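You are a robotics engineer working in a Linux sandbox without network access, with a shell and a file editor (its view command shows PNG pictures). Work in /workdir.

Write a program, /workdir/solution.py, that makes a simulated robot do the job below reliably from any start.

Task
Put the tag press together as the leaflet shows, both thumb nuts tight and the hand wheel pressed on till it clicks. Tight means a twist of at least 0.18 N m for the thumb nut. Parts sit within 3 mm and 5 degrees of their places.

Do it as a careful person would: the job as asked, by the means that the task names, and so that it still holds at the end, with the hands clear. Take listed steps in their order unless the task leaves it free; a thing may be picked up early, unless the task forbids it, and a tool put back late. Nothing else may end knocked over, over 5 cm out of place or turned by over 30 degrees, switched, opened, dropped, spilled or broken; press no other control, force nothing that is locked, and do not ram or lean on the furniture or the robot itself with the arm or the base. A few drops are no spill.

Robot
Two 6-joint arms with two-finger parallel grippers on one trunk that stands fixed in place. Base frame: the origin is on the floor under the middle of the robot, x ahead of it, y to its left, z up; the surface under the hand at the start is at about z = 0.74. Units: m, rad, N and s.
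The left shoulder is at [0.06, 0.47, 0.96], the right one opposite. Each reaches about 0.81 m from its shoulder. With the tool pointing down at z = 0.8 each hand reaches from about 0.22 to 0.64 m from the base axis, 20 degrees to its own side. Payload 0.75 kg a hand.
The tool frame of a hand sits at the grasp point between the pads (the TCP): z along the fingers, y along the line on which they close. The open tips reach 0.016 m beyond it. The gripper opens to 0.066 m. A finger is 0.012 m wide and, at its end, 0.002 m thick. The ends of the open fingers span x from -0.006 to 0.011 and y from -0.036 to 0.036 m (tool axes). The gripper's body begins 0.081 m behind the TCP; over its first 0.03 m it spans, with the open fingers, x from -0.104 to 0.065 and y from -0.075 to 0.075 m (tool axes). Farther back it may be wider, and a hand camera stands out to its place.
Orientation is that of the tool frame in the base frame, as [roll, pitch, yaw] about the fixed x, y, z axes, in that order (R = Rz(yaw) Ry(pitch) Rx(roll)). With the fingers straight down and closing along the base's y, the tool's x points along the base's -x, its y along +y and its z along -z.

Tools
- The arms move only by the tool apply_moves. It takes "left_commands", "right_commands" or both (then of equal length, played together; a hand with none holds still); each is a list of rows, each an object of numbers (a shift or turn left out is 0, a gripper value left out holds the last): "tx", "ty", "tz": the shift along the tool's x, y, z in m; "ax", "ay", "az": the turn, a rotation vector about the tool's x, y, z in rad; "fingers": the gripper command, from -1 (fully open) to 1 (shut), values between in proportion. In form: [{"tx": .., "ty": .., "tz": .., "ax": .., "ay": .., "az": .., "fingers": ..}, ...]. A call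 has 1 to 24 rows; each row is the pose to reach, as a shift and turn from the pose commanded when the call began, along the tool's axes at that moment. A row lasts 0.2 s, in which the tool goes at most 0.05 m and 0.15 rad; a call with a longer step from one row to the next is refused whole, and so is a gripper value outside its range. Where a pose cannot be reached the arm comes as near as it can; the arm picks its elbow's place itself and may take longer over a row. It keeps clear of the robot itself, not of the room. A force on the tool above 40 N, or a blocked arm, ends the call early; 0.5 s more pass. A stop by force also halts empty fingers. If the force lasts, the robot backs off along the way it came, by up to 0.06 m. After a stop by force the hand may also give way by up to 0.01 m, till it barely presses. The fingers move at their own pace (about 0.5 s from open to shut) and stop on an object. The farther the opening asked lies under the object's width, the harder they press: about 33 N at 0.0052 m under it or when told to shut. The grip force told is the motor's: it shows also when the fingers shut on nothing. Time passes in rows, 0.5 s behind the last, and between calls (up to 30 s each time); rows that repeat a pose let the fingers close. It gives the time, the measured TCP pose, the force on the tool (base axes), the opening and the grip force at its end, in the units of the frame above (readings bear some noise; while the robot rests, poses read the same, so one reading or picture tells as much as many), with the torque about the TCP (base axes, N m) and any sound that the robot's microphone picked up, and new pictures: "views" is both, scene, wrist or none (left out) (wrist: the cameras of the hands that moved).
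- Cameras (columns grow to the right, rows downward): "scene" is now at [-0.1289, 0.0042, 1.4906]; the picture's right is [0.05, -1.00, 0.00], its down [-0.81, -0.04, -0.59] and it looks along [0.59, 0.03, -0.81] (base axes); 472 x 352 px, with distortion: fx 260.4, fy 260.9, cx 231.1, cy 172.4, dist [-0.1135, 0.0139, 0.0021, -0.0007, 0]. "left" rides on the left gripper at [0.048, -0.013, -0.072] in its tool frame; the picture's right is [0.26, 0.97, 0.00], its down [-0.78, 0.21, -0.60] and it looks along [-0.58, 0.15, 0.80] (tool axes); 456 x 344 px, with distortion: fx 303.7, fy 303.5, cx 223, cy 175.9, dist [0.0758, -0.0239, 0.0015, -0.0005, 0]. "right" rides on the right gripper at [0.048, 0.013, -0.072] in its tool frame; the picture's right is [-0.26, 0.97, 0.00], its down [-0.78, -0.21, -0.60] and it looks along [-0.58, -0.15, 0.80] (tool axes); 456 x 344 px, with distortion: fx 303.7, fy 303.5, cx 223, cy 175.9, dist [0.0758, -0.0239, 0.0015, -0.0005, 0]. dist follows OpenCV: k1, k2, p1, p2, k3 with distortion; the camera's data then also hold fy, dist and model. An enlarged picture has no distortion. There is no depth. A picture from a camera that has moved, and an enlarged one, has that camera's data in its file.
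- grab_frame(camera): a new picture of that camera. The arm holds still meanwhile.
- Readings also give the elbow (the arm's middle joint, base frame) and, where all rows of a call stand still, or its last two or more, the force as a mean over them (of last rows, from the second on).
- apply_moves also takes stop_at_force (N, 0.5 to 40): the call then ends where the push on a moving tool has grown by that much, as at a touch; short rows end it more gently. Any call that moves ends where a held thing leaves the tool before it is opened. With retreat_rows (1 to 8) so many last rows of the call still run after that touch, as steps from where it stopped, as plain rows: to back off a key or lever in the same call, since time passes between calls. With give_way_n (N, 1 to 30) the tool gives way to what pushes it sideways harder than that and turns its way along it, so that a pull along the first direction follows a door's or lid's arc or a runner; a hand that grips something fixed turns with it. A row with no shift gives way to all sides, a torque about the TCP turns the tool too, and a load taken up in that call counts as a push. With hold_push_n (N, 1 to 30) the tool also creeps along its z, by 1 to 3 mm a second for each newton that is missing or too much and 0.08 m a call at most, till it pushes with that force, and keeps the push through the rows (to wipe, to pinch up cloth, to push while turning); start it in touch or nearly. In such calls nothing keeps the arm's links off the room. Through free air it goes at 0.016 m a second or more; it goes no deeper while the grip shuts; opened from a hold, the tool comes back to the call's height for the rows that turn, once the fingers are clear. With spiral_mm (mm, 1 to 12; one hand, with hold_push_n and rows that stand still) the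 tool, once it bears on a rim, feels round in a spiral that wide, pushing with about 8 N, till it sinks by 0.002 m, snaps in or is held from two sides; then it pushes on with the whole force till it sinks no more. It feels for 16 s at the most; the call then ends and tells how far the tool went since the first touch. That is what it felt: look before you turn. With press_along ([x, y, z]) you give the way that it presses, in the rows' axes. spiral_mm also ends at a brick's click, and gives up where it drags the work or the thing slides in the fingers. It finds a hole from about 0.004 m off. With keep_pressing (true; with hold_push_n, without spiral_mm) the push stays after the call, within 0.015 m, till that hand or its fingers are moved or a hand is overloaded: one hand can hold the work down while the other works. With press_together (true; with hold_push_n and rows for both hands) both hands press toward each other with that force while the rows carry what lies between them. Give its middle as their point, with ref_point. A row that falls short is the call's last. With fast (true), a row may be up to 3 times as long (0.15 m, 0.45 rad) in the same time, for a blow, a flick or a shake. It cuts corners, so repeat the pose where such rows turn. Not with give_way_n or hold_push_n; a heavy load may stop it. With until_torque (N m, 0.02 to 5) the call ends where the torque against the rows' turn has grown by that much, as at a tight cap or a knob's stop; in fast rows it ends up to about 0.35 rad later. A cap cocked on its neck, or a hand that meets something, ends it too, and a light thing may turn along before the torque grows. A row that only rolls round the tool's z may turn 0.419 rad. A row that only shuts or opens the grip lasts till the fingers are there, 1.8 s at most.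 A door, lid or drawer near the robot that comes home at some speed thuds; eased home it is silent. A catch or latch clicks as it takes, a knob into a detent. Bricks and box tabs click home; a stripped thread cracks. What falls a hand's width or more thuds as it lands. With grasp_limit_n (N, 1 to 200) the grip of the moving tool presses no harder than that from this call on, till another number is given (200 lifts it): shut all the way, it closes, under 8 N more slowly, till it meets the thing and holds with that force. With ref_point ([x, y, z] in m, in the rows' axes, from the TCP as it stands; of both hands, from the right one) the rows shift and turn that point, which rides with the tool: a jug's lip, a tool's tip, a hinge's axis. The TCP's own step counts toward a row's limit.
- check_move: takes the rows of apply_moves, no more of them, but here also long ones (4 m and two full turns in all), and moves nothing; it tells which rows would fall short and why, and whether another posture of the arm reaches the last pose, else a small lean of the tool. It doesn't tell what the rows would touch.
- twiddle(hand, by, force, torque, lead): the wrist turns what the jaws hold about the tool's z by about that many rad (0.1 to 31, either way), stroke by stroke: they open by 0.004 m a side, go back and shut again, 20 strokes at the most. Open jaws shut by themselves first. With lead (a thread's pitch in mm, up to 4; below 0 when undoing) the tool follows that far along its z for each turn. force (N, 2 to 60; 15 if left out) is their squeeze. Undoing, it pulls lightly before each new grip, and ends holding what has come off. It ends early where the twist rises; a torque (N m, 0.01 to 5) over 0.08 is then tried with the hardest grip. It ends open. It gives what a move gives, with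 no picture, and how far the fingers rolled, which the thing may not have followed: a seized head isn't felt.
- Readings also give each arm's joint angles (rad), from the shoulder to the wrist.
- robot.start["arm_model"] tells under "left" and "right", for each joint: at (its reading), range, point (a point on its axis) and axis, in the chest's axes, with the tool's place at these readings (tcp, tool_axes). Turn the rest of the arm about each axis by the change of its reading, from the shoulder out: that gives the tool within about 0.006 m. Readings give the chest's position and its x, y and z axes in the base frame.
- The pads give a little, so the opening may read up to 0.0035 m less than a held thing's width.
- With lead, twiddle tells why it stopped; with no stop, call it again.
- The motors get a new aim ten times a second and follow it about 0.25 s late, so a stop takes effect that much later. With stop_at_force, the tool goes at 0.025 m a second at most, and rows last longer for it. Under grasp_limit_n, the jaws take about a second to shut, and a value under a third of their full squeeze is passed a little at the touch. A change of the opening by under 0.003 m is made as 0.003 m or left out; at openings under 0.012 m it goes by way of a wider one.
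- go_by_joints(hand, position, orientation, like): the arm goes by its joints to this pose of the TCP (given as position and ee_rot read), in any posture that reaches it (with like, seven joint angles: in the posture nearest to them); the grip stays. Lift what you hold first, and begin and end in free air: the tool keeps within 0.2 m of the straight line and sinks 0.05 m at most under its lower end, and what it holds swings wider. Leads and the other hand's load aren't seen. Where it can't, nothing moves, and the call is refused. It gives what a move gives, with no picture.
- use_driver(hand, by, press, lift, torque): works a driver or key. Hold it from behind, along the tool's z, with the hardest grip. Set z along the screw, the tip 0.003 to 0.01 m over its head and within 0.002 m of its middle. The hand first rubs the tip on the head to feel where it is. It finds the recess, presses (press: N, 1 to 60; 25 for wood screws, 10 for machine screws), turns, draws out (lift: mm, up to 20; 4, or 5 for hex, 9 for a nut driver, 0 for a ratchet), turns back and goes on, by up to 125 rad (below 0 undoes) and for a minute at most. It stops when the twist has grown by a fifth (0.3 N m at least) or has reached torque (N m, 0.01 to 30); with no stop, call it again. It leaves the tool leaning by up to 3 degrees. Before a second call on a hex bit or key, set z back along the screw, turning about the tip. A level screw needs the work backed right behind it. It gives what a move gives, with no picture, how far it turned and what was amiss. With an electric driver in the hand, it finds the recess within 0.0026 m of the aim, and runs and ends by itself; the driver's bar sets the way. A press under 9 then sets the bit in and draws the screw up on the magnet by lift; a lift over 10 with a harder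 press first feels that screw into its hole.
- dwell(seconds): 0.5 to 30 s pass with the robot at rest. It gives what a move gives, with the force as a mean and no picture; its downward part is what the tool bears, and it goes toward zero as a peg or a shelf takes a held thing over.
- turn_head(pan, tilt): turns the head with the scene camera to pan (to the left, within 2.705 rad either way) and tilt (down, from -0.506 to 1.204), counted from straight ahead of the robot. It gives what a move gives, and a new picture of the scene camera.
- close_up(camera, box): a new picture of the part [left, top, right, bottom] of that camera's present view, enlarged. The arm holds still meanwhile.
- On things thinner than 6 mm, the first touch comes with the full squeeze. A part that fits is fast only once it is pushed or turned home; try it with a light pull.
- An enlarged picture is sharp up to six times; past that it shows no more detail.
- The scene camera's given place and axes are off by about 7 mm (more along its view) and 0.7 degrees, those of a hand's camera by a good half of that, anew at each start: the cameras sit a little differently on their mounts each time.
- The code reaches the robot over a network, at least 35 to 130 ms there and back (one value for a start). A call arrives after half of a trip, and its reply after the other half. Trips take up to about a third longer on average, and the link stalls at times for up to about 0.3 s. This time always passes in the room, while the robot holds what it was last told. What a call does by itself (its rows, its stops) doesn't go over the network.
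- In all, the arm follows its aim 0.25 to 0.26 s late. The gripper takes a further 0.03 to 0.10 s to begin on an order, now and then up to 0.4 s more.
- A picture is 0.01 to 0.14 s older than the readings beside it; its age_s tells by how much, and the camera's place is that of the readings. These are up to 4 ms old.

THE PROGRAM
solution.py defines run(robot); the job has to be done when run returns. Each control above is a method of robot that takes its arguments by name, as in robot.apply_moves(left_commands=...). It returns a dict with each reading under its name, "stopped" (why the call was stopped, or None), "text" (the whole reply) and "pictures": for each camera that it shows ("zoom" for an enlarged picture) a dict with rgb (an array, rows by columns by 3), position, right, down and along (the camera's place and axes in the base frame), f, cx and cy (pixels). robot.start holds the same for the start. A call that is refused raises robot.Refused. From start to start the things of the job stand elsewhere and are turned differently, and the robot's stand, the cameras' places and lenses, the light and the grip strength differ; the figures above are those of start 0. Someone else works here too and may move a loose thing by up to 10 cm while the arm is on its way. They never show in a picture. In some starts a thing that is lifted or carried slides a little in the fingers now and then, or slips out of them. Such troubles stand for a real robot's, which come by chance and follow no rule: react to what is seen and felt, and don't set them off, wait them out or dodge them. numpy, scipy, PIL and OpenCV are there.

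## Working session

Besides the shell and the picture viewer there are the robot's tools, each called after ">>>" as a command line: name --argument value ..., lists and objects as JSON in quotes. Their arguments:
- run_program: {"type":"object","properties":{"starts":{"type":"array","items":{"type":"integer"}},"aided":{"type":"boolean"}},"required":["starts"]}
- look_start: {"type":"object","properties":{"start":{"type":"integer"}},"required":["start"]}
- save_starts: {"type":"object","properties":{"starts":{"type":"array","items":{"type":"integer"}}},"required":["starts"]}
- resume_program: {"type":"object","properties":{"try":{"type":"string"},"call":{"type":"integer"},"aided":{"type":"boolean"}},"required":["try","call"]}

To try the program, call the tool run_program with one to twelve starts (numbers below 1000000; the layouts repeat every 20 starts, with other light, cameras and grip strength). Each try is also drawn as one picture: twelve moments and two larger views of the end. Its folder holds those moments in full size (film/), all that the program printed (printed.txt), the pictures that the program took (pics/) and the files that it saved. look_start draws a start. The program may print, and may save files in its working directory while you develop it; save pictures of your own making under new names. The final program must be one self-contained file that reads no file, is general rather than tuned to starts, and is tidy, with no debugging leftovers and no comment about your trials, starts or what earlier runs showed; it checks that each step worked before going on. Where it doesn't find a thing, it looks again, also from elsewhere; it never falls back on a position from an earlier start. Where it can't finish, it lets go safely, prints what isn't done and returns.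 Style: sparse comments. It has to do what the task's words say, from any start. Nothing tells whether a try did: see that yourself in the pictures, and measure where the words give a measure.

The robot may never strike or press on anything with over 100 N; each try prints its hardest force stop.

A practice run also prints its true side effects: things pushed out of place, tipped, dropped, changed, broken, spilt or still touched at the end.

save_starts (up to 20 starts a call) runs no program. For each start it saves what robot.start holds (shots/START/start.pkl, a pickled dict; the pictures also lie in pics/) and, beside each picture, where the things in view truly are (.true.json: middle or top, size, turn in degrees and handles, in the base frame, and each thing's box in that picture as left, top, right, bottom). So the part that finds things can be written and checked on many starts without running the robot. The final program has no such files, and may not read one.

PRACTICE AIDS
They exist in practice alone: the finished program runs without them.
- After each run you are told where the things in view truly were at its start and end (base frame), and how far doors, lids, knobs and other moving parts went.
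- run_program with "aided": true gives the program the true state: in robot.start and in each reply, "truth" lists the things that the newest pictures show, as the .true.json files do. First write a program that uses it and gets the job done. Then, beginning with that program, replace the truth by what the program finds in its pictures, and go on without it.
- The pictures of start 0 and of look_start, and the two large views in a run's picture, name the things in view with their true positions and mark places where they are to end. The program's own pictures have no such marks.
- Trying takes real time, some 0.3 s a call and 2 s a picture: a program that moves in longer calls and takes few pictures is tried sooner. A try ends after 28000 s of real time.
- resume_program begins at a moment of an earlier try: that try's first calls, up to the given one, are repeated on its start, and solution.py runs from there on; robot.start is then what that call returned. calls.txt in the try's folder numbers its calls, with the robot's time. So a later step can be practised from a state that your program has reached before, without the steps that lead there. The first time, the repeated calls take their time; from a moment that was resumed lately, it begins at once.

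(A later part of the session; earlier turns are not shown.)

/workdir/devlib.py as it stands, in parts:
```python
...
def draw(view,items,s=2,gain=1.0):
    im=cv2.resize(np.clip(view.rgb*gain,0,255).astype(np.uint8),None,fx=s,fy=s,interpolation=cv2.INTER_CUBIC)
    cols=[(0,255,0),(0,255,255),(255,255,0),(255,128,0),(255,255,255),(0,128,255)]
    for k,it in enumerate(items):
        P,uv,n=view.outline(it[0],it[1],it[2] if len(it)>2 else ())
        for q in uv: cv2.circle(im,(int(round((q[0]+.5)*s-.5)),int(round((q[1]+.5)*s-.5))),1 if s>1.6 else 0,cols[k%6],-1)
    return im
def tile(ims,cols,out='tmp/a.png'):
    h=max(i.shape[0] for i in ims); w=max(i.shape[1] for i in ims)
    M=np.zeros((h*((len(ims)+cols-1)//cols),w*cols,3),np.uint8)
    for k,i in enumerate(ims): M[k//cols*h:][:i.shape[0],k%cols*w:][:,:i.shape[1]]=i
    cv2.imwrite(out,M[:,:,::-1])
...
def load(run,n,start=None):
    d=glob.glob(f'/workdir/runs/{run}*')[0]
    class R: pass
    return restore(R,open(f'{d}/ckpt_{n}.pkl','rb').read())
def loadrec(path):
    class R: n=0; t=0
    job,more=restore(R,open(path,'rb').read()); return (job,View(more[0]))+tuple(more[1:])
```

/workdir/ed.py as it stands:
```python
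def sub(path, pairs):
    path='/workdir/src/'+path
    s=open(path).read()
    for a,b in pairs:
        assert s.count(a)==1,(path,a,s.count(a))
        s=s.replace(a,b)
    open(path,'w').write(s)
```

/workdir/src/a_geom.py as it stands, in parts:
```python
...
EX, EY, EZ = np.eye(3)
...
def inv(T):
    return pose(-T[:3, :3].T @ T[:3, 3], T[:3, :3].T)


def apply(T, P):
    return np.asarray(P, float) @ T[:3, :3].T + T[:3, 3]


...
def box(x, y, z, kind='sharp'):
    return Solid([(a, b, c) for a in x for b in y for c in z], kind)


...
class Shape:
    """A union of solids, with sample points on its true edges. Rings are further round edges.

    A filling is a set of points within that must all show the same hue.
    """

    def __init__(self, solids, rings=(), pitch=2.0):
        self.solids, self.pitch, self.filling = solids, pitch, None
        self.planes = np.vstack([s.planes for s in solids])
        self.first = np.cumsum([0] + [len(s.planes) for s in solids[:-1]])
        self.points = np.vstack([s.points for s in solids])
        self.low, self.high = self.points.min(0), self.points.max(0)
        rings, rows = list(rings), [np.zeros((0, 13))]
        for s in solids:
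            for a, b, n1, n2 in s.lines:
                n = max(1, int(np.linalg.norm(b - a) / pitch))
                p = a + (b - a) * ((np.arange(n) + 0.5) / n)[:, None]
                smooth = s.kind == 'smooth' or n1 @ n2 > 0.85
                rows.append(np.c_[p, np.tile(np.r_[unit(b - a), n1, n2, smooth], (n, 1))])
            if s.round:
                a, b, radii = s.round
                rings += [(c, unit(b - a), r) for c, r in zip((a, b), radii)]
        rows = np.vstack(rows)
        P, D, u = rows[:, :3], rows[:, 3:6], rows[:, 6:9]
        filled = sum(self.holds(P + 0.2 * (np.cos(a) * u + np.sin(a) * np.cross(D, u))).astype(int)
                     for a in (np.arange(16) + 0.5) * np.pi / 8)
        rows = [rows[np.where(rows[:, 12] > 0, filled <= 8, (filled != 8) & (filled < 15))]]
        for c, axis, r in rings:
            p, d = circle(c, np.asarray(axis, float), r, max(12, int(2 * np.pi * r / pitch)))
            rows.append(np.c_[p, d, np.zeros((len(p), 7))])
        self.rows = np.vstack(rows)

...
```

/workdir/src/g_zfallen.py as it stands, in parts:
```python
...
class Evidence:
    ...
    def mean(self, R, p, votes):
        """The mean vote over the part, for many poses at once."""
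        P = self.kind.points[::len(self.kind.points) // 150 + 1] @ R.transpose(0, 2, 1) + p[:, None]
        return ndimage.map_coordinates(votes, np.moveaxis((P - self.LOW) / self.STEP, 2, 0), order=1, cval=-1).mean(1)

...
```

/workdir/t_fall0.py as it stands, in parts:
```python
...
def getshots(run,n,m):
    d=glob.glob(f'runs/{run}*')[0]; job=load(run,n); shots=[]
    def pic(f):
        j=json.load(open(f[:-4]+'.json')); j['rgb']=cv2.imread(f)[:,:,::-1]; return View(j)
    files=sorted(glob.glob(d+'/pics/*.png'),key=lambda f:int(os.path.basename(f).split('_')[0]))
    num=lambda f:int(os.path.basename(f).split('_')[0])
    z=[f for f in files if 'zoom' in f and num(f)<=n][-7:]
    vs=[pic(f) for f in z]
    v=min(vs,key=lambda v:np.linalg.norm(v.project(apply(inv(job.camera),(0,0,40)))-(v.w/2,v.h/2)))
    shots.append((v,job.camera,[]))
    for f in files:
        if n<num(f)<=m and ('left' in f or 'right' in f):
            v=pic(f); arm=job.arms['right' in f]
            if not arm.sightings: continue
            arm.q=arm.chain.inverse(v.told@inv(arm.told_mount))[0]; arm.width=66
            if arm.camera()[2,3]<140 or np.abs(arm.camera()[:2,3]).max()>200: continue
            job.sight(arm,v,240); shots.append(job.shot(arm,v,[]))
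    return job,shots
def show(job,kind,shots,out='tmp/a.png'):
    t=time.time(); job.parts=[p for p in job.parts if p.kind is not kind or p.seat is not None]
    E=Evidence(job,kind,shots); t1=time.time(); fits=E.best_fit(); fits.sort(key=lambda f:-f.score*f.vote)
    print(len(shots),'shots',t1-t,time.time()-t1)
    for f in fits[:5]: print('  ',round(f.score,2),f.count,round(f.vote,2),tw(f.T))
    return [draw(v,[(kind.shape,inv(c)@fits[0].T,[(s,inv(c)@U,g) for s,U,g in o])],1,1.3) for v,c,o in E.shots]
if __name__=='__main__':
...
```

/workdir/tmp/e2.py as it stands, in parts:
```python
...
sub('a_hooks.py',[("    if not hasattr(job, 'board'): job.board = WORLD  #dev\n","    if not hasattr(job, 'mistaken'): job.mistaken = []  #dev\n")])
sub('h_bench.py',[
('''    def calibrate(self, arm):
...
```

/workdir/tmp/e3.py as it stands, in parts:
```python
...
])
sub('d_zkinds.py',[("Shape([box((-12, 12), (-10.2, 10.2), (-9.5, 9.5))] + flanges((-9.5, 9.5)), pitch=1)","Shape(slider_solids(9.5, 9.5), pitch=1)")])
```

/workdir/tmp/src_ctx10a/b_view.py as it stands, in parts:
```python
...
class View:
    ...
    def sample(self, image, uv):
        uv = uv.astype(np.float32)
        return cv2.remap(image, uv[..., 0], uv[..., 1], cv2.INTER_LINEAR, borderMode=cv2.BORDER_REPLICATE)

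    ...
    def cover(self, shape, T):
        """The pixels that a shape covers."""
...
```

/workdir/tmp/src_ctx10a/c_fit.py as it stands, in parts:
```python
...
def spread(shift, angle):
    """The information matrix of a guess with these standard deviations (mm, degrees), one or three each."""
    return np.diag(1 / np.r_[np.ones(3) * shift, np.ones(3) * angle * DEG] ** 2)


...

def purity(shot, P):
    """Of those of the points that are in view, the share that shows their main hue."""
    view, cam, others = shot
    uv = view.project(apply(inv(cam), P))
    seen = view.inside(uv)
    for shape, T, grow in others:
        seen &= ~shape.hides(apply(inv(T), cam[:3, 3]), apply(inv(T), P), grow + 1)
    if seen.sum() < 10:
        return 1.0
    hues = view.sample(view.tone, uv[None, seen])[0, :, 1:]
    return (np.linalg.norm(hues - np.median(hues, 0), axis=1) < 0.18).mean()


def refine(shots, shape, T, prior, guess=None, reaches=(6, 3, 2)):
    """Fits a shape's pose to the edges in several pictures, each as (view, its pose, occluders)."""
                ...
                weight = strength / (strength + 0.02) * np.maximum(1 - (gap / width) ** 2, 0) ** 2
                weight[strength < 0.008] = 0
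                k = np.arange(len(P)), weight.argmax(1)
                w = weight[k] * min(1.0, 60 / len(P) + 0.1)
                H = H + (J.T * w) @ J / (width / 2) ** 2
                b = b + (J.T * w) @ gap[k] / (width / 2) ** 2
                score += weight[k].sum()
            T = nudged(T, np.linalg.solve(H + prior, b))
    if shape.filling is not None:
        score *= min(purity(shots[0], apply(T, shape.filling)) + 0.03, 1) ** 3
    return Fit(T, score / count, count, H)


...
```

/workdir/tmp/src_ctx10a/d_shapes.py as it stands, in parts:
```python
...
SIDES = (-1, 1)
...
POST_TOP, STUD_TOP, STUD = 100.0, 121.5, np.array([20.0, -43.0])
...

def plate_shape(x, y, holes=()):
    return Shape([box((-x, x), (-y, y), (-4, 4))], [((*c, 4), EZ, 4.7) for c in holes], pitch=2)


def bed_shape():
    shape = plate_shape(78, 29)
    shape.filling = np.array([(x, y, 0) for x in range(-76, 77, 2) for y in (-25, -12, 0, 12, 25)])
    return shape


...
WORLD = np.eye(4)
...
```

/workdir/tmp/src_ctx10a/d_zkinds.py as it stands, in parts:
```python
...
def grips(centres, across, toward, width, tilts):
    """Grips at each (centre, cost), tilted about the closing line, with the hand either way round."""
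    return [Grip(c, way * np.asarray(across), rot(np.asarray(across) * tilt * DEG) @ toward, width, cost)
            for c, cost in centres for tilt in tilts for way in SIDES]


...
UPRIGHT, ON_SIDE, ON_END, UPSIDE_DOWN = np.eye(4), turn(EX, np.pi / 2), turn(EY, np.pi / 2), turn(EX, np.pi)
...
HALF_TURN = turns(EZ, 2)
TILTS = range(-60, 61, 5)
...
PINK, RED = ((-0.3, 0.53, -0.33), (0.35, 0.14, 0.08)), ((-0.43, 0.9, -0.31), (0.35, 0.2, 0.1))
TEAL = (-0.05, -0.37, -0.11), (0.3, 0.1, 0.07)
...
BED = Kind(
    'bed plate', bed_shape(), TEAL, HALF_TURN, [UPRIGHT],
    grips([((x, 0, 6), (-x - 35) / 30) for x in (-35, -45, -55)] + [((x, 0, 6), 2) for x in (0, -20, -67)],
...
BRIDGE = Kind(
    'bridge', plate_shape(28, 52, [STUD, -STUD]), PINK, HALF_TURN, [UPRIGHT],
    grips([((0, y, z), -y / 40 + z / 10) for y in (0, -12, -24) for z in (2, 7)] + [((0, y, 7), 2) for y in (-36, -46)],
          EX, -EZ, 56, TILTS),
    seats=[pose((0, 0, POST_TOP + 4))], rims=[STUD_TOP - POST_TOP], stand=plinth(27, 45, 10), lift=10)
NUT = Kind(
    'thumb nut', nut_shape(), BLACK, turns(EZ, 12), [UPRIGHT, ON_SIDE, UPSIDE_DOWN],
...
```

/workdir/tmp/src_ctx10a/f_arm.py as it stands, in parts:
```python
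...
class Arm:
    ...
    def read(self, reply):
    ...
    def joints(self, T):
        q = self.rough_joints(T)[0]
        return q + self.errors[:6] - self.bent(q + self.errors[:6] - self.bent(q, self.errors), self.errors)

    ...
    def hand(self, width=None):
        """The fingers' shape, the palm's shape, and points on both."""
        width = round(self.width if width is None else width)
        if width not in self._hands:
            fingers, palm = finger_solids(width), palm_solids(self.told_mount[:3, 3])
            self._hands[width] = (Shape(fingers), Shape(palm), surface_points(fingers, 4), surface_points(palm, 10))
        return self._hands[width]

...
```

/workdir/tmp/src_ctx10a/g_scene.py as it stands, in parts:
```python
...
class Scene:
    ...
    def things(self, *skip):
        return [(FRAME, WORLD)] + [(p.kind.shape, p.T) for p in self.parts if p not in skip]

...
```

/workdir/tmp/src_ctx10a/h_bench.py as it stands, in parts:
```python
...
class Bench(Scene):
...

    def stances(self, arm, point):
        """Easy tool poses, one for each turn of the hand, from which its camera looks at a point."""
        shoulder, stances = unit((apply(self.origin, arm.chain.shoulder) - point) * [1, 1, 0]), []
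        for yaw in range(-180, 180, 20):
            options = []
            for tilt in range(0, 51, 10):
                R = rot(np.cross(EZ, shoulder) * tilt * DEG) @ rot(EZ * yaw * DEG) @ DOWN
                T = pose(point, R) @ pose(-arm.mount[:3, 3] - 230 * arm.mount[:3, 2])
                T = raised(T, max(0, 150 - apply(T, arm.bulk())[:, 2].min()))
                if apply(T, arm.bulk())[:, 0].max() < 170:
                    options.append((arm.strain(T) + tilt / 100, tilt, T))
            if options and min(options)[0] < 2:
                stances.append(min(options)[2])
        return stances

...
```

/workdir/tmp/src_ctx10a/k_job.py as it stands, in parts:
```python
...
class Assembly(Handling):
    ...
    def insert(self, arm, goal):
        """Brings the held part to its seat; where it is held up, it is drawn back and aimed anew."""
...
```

View /workdir/tmp/a.png

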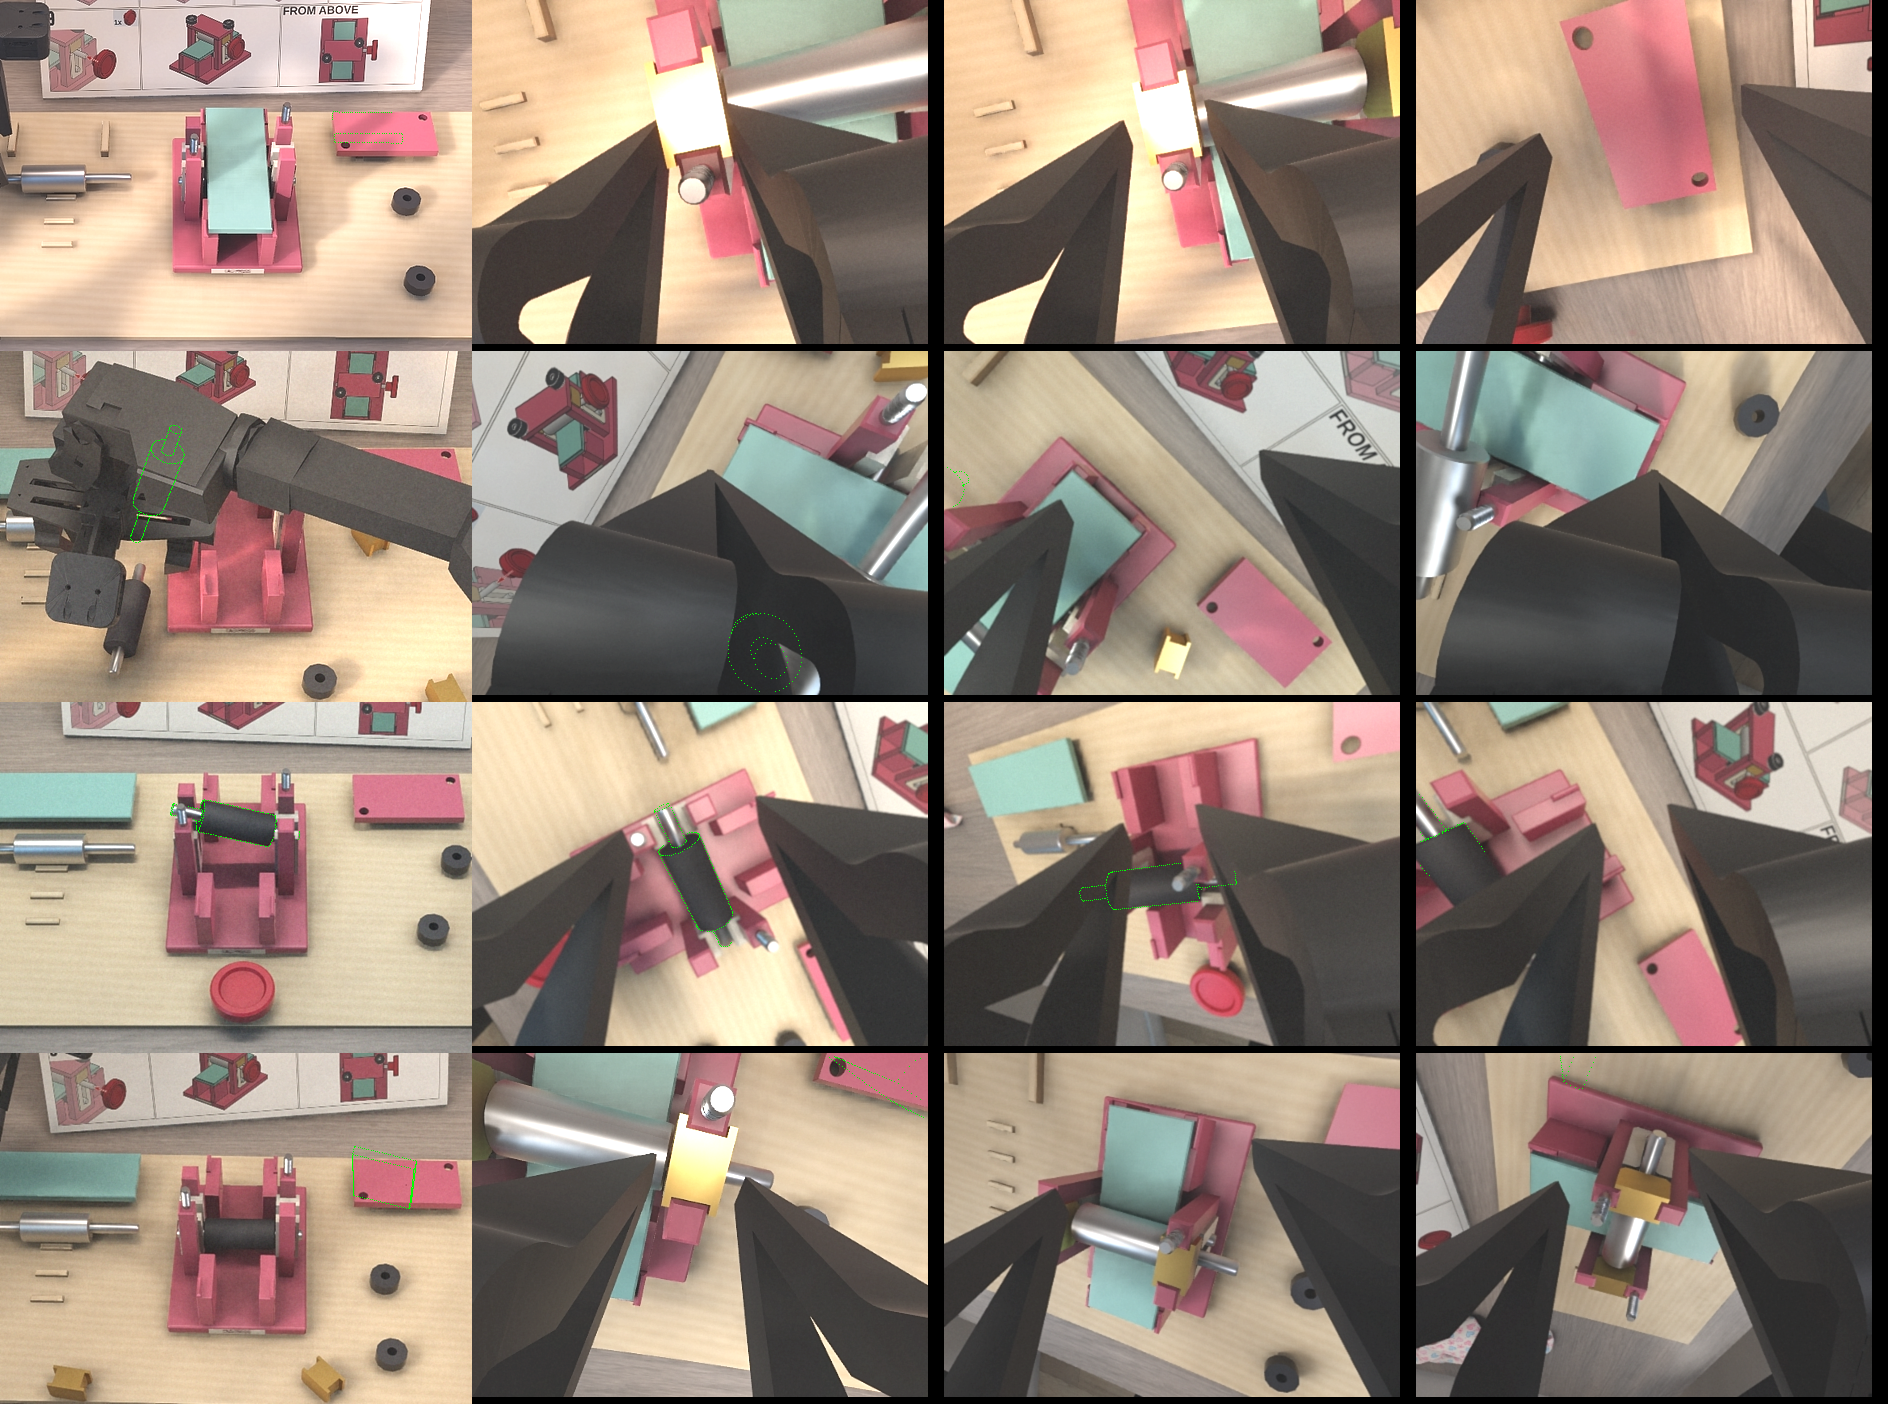

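```bash
cd /workdir && sed -n 476,492p runs/039_start3/calls.txt | cut -c1-110; ls runs/039_start3/pics | grep png | sort -n | sed -n '1,14p' | tr '\n' ' '; head -14 runs/039_start3/calls.txt | cut -c1-60; sed -n '/^def finger_solids/,/^def surface/p' src/d_shapes.py
```

```text
476 959.5 s close_up
477 959.6 s close_up
478 964.1 s close_up
479 964.3 s close_up
480 964.5 s close_up
481 964.6 s close_up
482 974.9 s close_up
483 975.0 s close_up
484 975.2 s close_up
485 979.7 s close_up
486 979.9 s close_up
487 980.0 s close_up
488 980.1 s close_up
489 994.5 s apply_moves
490 994.6 s grab_frame
491 1000.2 s apply_moves
492 1004.8 s apply_moves
000_left.png 000_right.png 000_scene.png 006_scene.png 007_zoom.png 008_zoom.png 009_zoom.png 010_zoom.png 015_right.png 017_right.png 020_right.png 022_right.png 025_right.png 031_zoom.png 1 1.2 s apply_moves
2 3.9 s apply_moves
3 5.1 s apply_moves
4 7.6 s apply_moves
5 8.8 s turn_head
6 9.0 s close_up
7 9.4 s close_up
8 9.6 s close_up
9 9.8 s close_up
10 35.8 s apply_moves
11 41.2 s apply_moves
12 41.3 s grab_frame
13 45.2 s apply_moves
14 45.3 s grab_frame
def finger_solids(width):
    solids = []
    for j in SIDES:
        w = width / 2
        solids += [finger_tip(j, width, 'plain'),
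                   Solid([(x, j * (w + y), -24) for x in (-15.2, 18.6) for y in (3.2, 17)]
                         + [(x, j * (w + y), -36) for x in (-19.5, 22) for y in (4.2, 23)]
                         + [(x, j * (w + y), -54) for x in (-26, 24) for y in (5.6, 27)], 'plain'),
                   Solid([(x, j * (w + y), z) for y in (5, 26.5)
                          for x, z in ((20, -33), (29, -39), (32.5, -46), (31, -53), (20, -58))], 'plain'),
                   box((-19, 25), (j * (w + 5.6), j * (w + 27)), (-80, -54), 'plain')]
    return solids


def palm_solids(camera):
    x, y, z = camera
    return [box((-21, 27), (-76, 76), (-110, -79), 'plain'), box((-30, 35), (-45, 45), (-110, -88), 'plain'),
            box((20, x + 15), (y - 12, y + 12), (z - 17, z + 7), 'plain'),
            box((-106, -30), (-24, 24), (-145, -96), 'plain'), box((-32, 32), (-28, 28), (-215, -110), 'plain')]


def surface_points(solids, pitch):
```

```bash
cd /workdir && python3 - <<'EOF'
s=open('t_fall0.py').read()
s=s.replace("""    num=lambda f:int(os.path.basename(f).split('_')[0])
""","""    calls=[int(l.split()[0]) for l in open(d+'/calls.txt') if l.split()[-1] in ('turn_head','close_up','grab_frame')]
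    files=files[3:]; print(len(files),len(calls)); num=dict(zip(files,calls)).get
""").replace("arm.width=66","arm.width=0 if run=='039_start14' and arm.name=='left' else 66")
s=s.replace("    return [draw(v,[(kind.shape,","    return [draw(v,[(kind.shape,")
open('t_fall0.py','w').write(s)
EOF
python3 t_fall0.py
```

```text
454 454
5 shots 1.0389997959136963 2.37688946723938
   0.19 510 0.07 [ 68.93 -44.13  48.72  58.49   1.98  12.94]
   0.15 500 0.06 [ 46.56 -50.55  45.61  55.97  31.99 -27.27]
   0.2 471 0.04 [  55.57  -44.12   41.81  -34.87 -135.36  -77.97]
   0.29 467 0.02 [  57.28  -42.78   40.37  -13.98 -152.52  -86.39]
   0.24 408 0.02 [ 20.69   8.18 125.29 132.72 -75.03 -51.53]
299 299
5 shots 0.9959092140197754 2.6581368446350098
   0.24 703 1.56 [ 146.42  -44.34    8.16   -2.73 -120.87   -1.26]
   0.23 677 1.58 [ 147.13  -35.9     8.54   -3.23 -112.74   -2.28]
   0.23 742 1.56 [ 143.71  -25.56   12.67 -168.35  -11.99   22.31]
   0.24 702 1.46 [140.65 -25.38  16.26   2.71  85.06  -3.12]
   0.22 713 1.57 [ 146.71  -41.61    8.33   -2.78 -113.31   -1.97]
439 439
5 shots 0.9806568622589111 1.3422996997833252
   0.21 527 1.24 [   7.09   -4.11   66.1  -120.62  -21.85  -13.33]
   0.19 479 1.15 [ 1.99  4.7  77.83 19.81 81.51 78.53]
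   0.19 534 1.17 [  0.8   -0.31  77.91  64.92 -60.92  -9.39]
   0.16 485 1.31 [ 7.33 -1.3  69.32 12.59 93.21 78.16]
   0.17 459 1.17 [   5.54   -7.56   69.02    0.21   76.17 -131.17]
264 264
3 shots 0.658585786819458 1.6921303272247314
   0.21 125 0.87 [   2.61 -124.26  109.94    9.96   70.46   96.94]
   0.2 96 0.87 [  -9.3  -121.59  119.     98.07 -124.07  -58.05]
   0.19 120 0.87 [   0.88 -125.96  111.62  -91.69 -114.58   77.63]
   0.19 118 0.87 [ -14.32 -120.9   116.92   95.48 -107.28  -60.86]
   0.2 96 0.8 [ -17.12 -123.12  127.91  101.84 -121.42  -53.37]
```

View /workdir/tmp/a.png

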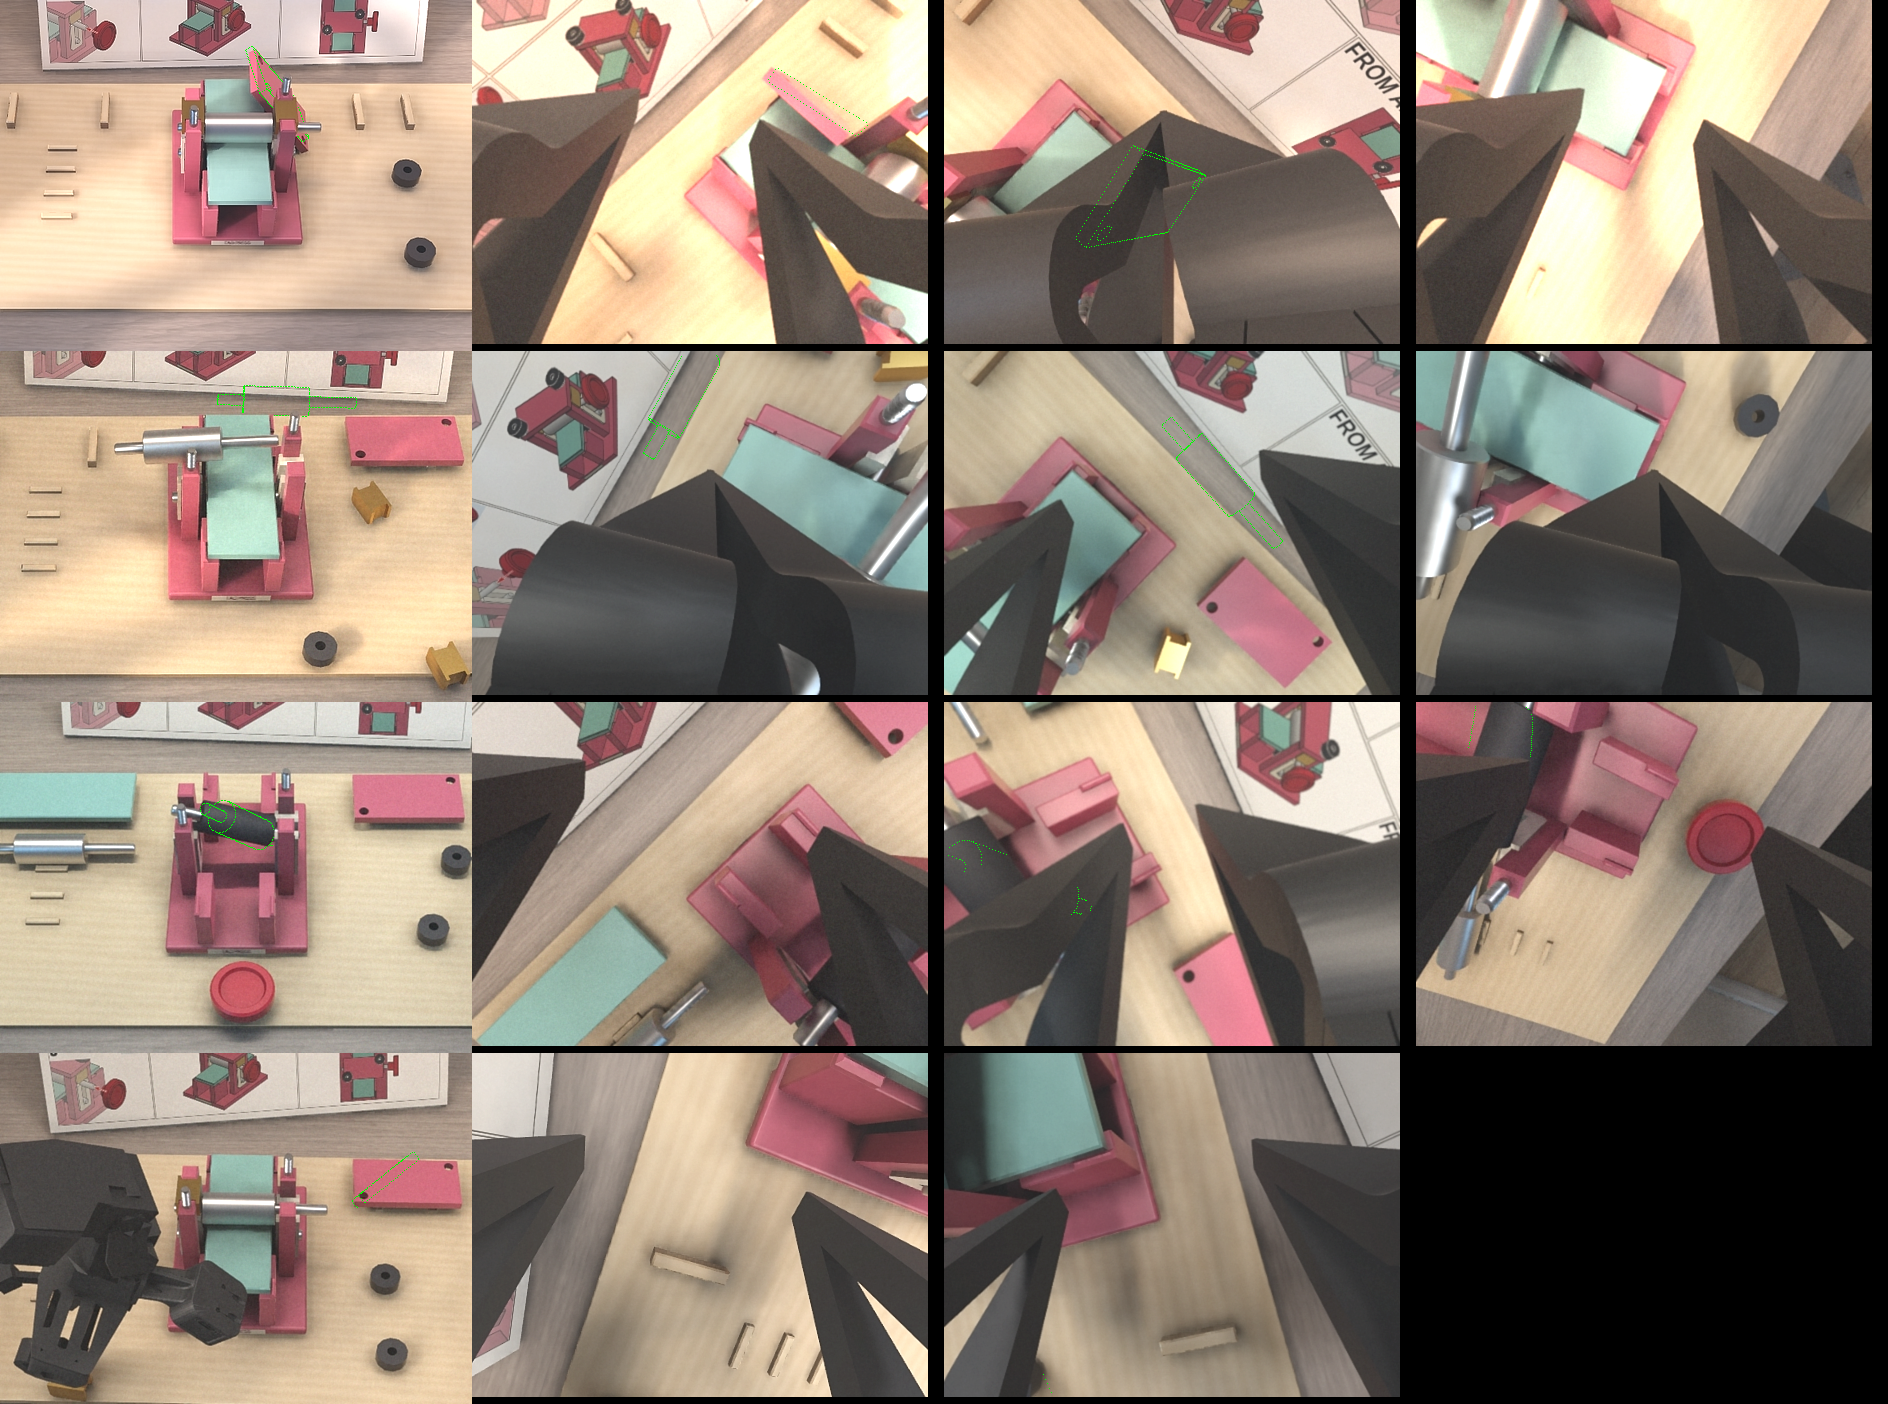

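```bash
cd /workdir && python3 - <<'EOF'
from ed import sub
sub('h_bench.py',[("def stances(self, arm, point):","def stances(self, arm, point, distance=230):"),("- 230 * arm.mount[:3, 2])","- distance * arm.mount[:3, 2])")])
EOF
cat > tmp/st.py <<'EOF'
import sys; sys.path.insert(0,'/workdir')
from devlib import *
for run,n in (('049_start51',507),('049_start54',326)):
    job=load(run,n)
    for arm in job.arms:
        st=sorted(job.stances(arm,(15,0,50),290),key=lambda T: arm.joints(T)[5])
        print(run,arm.name,len(st),' '.join(str((T@arm.mount)[:3,3].round().astype(int)) for T in st))
EOF
python3 tmp/st.py
```

```text
049_start51 left 16 [124 105 298] [101 157 278] [ 88 170 274] [ 61 167 283] [  1 173 283] [-57 157 283] [-107  123  283] [-141   74  283] [-157   16  283] [-180  -16  264] [-155  -70  274] [-142  -83  279] [ -90 -106  299] [-64 -76 318] [ -9 -58 333] [ 40 -23 338]
049_start51 right 16 [106 -89 310] [ 105 -144  285] [ 108 -163  271] [  67 -202  251] [  36 -198  261] [ -24 -203  254] [ -58 -157  282] [-108 -123  282] [-142  -73  282] [-181  -45  258] [-177   14  267] [-176   37  265] [-160   45  277] [-110   65  304] [-83  28 322] [-28   8 337]
049_start54 left 15 [107 144 285] [ 86 192 255] [ 69 202 251] [ 37 198 261] [-23 203 254] [-81 187 249] [-130  153  249] [-165  104  252] [-181   46  258] [-199   16  246] [-197   -8  247] [-160  -44  277] [-136  -29  296] [-82 -27 322] [-27  -7 337]
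049_start54 right 16 [ 124 -105  297] [ 101 -157  278] [  88 -170  273] [  61 -167  282] [   1 -173  282] [ -57 -158  282] [-107 -123  282] [-142  -74  282] [-158  -16  282] [-153   44  282] [-155   70  274] [-142   83  280] [-90 106 299] [-64  76 318] [ -8  58 333] [  5 -14 340]
```

```bash
cd /workdir && python3 - <<'EOF'
from ed import sub
sub('a_geom.py',[("    A filling is a set of points within that must all show the same hue.\n","    Paint, if given, is a set of points within and the range of redness that they have to show.\n"),
("def __init__(self, solids, rings=(), pitch=2.0):\n        self.solids, self.pitch, self.filling = solids, pitch, None","def __init__(self, solids, rings=(), pitch=2.0, paint=None):\n        self.solids, self.pitch, self.paint = solids, pitch, paint")])
sub('d_shapes.py',[('''def plate_shape(x, y, holes=()):
    return Shape([box((-x, x), (-y, y), (-4, 4))], [((*c, 4), EZ, 4.7) for c in holes], pitch=2)


def bed_shape():
    shape = plate_shape(78, 29)
    shape.filling = np.array([(x, y, 0) for x in range(-76, 77, 2) for y in (-25, -12, 0, 12, 25)])
    return shape
''','''def plate_shape(x, y, redness, holes=()):
    within = np.mgrid[3 - x:x - 2:4, 3 - y:y - 2:4, :1].reshape(3, -1).T
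    rings = [((*c, 4 * j), EZ, 4.7) for c in holes for j in SIDES]
    return Shape([box((-x, x), (-y, y), (-4, 4))], rings, paint=(within, redness))
''')])
sub('d_zkinds.py',[("bed_shape(), TEAL","plate_shape(78, 29, (-1, -0.08)), TEAL"),
("plate_shape(28, 52, [STUD, -STUD]), PINK, HALF_TURN, [UPRIGHT],","plate_shape(28, 52, (0.28, 2), [STUD, -STUD]), PINK, HALF_TURN, [UPRIGHT, ON_SIDE, UPSIDE_DOWN],"),
("""          EX, -EZ, 56, TILTS),
""","""          EX, -EZ, 56, TILTS)
    + grips([((0, y, -7), 1) for y in (-20, -38)], EX, EZ, 56, range(-60, 61, 10)),
""")])
sub('c_fit.py',[('''def purity(shot, P):
    """Of those of the points that are in view, the share that shows their main hue."""
    view, cam, others = shot
''','''def painted(shot, P, redness):
    """Of those of the points that are in view, the share that shows a redness in this range."""
    view, cam, others = shot
'''),('''    if seen.sum() < 10:
        return 1.0
    hues = view.sample(view.tone, uv[None, seen])[0, :, 1:]
    return (np.linalg.norm(hues - np.median(hues, 0), axis=1) < 0.18).mean()
''','''    if seen.sum() < 10:
        return 1.0
    red = view.sample(view.tone, uv[None, seen])[0, :, 1]
    return ((red > redness[0]) & (red < redness[1])).mean()
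'''),('''    if shape.filling is not None:
        score *= min(purity(shots[0], apply(T, shape.filling)) + 0.03, 1) ** 3
''','''    if shape.paint:
        score *= min(painted(shots[0], apply(T, shape.paint[0]), shape.paint[1]) + 0.05, 1) ** 3
''')])
EOF
cat > t_paint.py <<'EOF'
from devlib import *
import devlib; devlib.snap=devlib.note=lambda *a:None
Shape.paint=None
out={}
for f in sorted(glob.glob('runs/04[89]_*/r*.pkl')):
    r=loadrec(f); job,view,arm=r[:3]
    if 'hold' in f:
        k=arm.held.kind
        if not k.shape.paint: continue
        shot=view,arm.mount,[(arm.hand()[0],WORLD,1.2)]; T=arm.in_hand
    else:
        part=r[3]; k=part.kind
        if not k.shape.paint or not r[4]: continue
        shot=job.shot(arm,view,job.things(part)); T=part.T
    fit=refine([shot],k.shape,T,spread(3,3))
    p=painted(shot,apply(fit.T,k.shape.paint[0]),k.shape.paint[1])
    out.setdefault((k.name,f.split('_')[-1]),[]).append((round(p,2),round(fit.score,2),f[5:-4]))
for k,v in out.items(): v.sort(); print(k,len(v),v[:6])
EOF
python3 t_paint.py
```

```text
('bed plate', 'locate.pkl') 22 [(np.float64(0.7), np.float64(0.22), '048_start57/r069_locate'), (np.float64(0.78), np.float64(0.24), '048_start57/r085_locate'), (np.float64(0.82), np.float64(0.33), '048_start57/r094_locate'), (np.float64(1.0), np.float64(0.6), '049_start54/r065_locate'), (np.float64(1.0), np.float64(0.64), '049_start44/r052_locate'), (np.float64(1.0), np.float64(0.66), '048_start45/r047_locate')]
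('bed plate', 'hold.pkl') 63 [(np.float64(0.58), np.float64(0.15), '048_start57/r076_hold'), (np.float64(0.66), np.float64(0.12), '048_start57/r074_hold'), (np.float64(0.7), np.float64(0.12), '048_start57/r072_hold'), (np.float64(0.7), np.float64(0.29), '048_start57/r070_hold'), (np.float64(0.94), np.float64(0.41), '048_start45/r050_hold'), (np.float64(0.99), np.float64(0.83), '049_start50/r072_hold')]
('bridge', 'locate.pkl') 21 [(np.float64(0.02), np.float64(0.0), '049_start51/r162_locate'), (np.float64(0.03), np.float64(0.0), '049_start51/r133_locate'), (np.float64(0.98), np.float64(0.67), '048_start40/r124_locate'), (np.float64(0.98), np.float64(0.82), '048_start46/r167_locate'), (np.float64(0.98), np.float64(0.85), '049_start51/r115_locate'), (np.float64(0.98), np.float64(0.85), '049_start51/r169_locate')]
('bridge', 'hold.pkl') 53 [(np.float64(0.76), np.float64(0.39), '048_start62/r125_hold'), (np.float64(0.78), np.float64(0.48), '048_start62/r124_hold'), (np.float64(0.89), np.float64(0.64), '048_start56/r114_hold'), (np.float64(0.91), np.float64(0.74), '048_start62/r122_hold'), (np.float64(0.91), np.float64(0.76), '048_start56/r113_hold'), (np.float64(0.94), np.float64(0.79), '049_start54/r119_hold')]
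```

```bash
cd /workdir && cat > tmp/p2.py <<'EOF'
import sys; sys.path.insert(0,'/workdir')
from devlib import *
Shape.paint=None; ims=[]
for f in ('048_start62/r125_hold','048_start56/r114_hold'):
    job,view,arm=loadrec(f'runs/{f}.pkl')
    im=draw(view,[(BRIDGE.shape,inv(arm.mount)@arm.in_hand)],1,1.2)
    m=view.cover(BRIDGE.shape,inv(arm.mount)@arm.in_hand)&~view.cover(arm.hand()[0],inv(arm.mount))
    print(np.percentile(view.tone[m][:,1],[2,5,10,20,30,50]))
    im2=im.copy(); im2[m&(view.tone[...,1]<0.28)]=(0,0,255); im2[view.cover(arm.hand()[0],inv(arm.mount))]//=2
    ims+=[im,im2]
tile(ims,4)
EOF
python3 tmp/p2.py
```

```text
[0.02 0.19 0.23 0.3  0.38 0.49]
[0.09 0.25 0.28 0.35 0.44 0.54]
```

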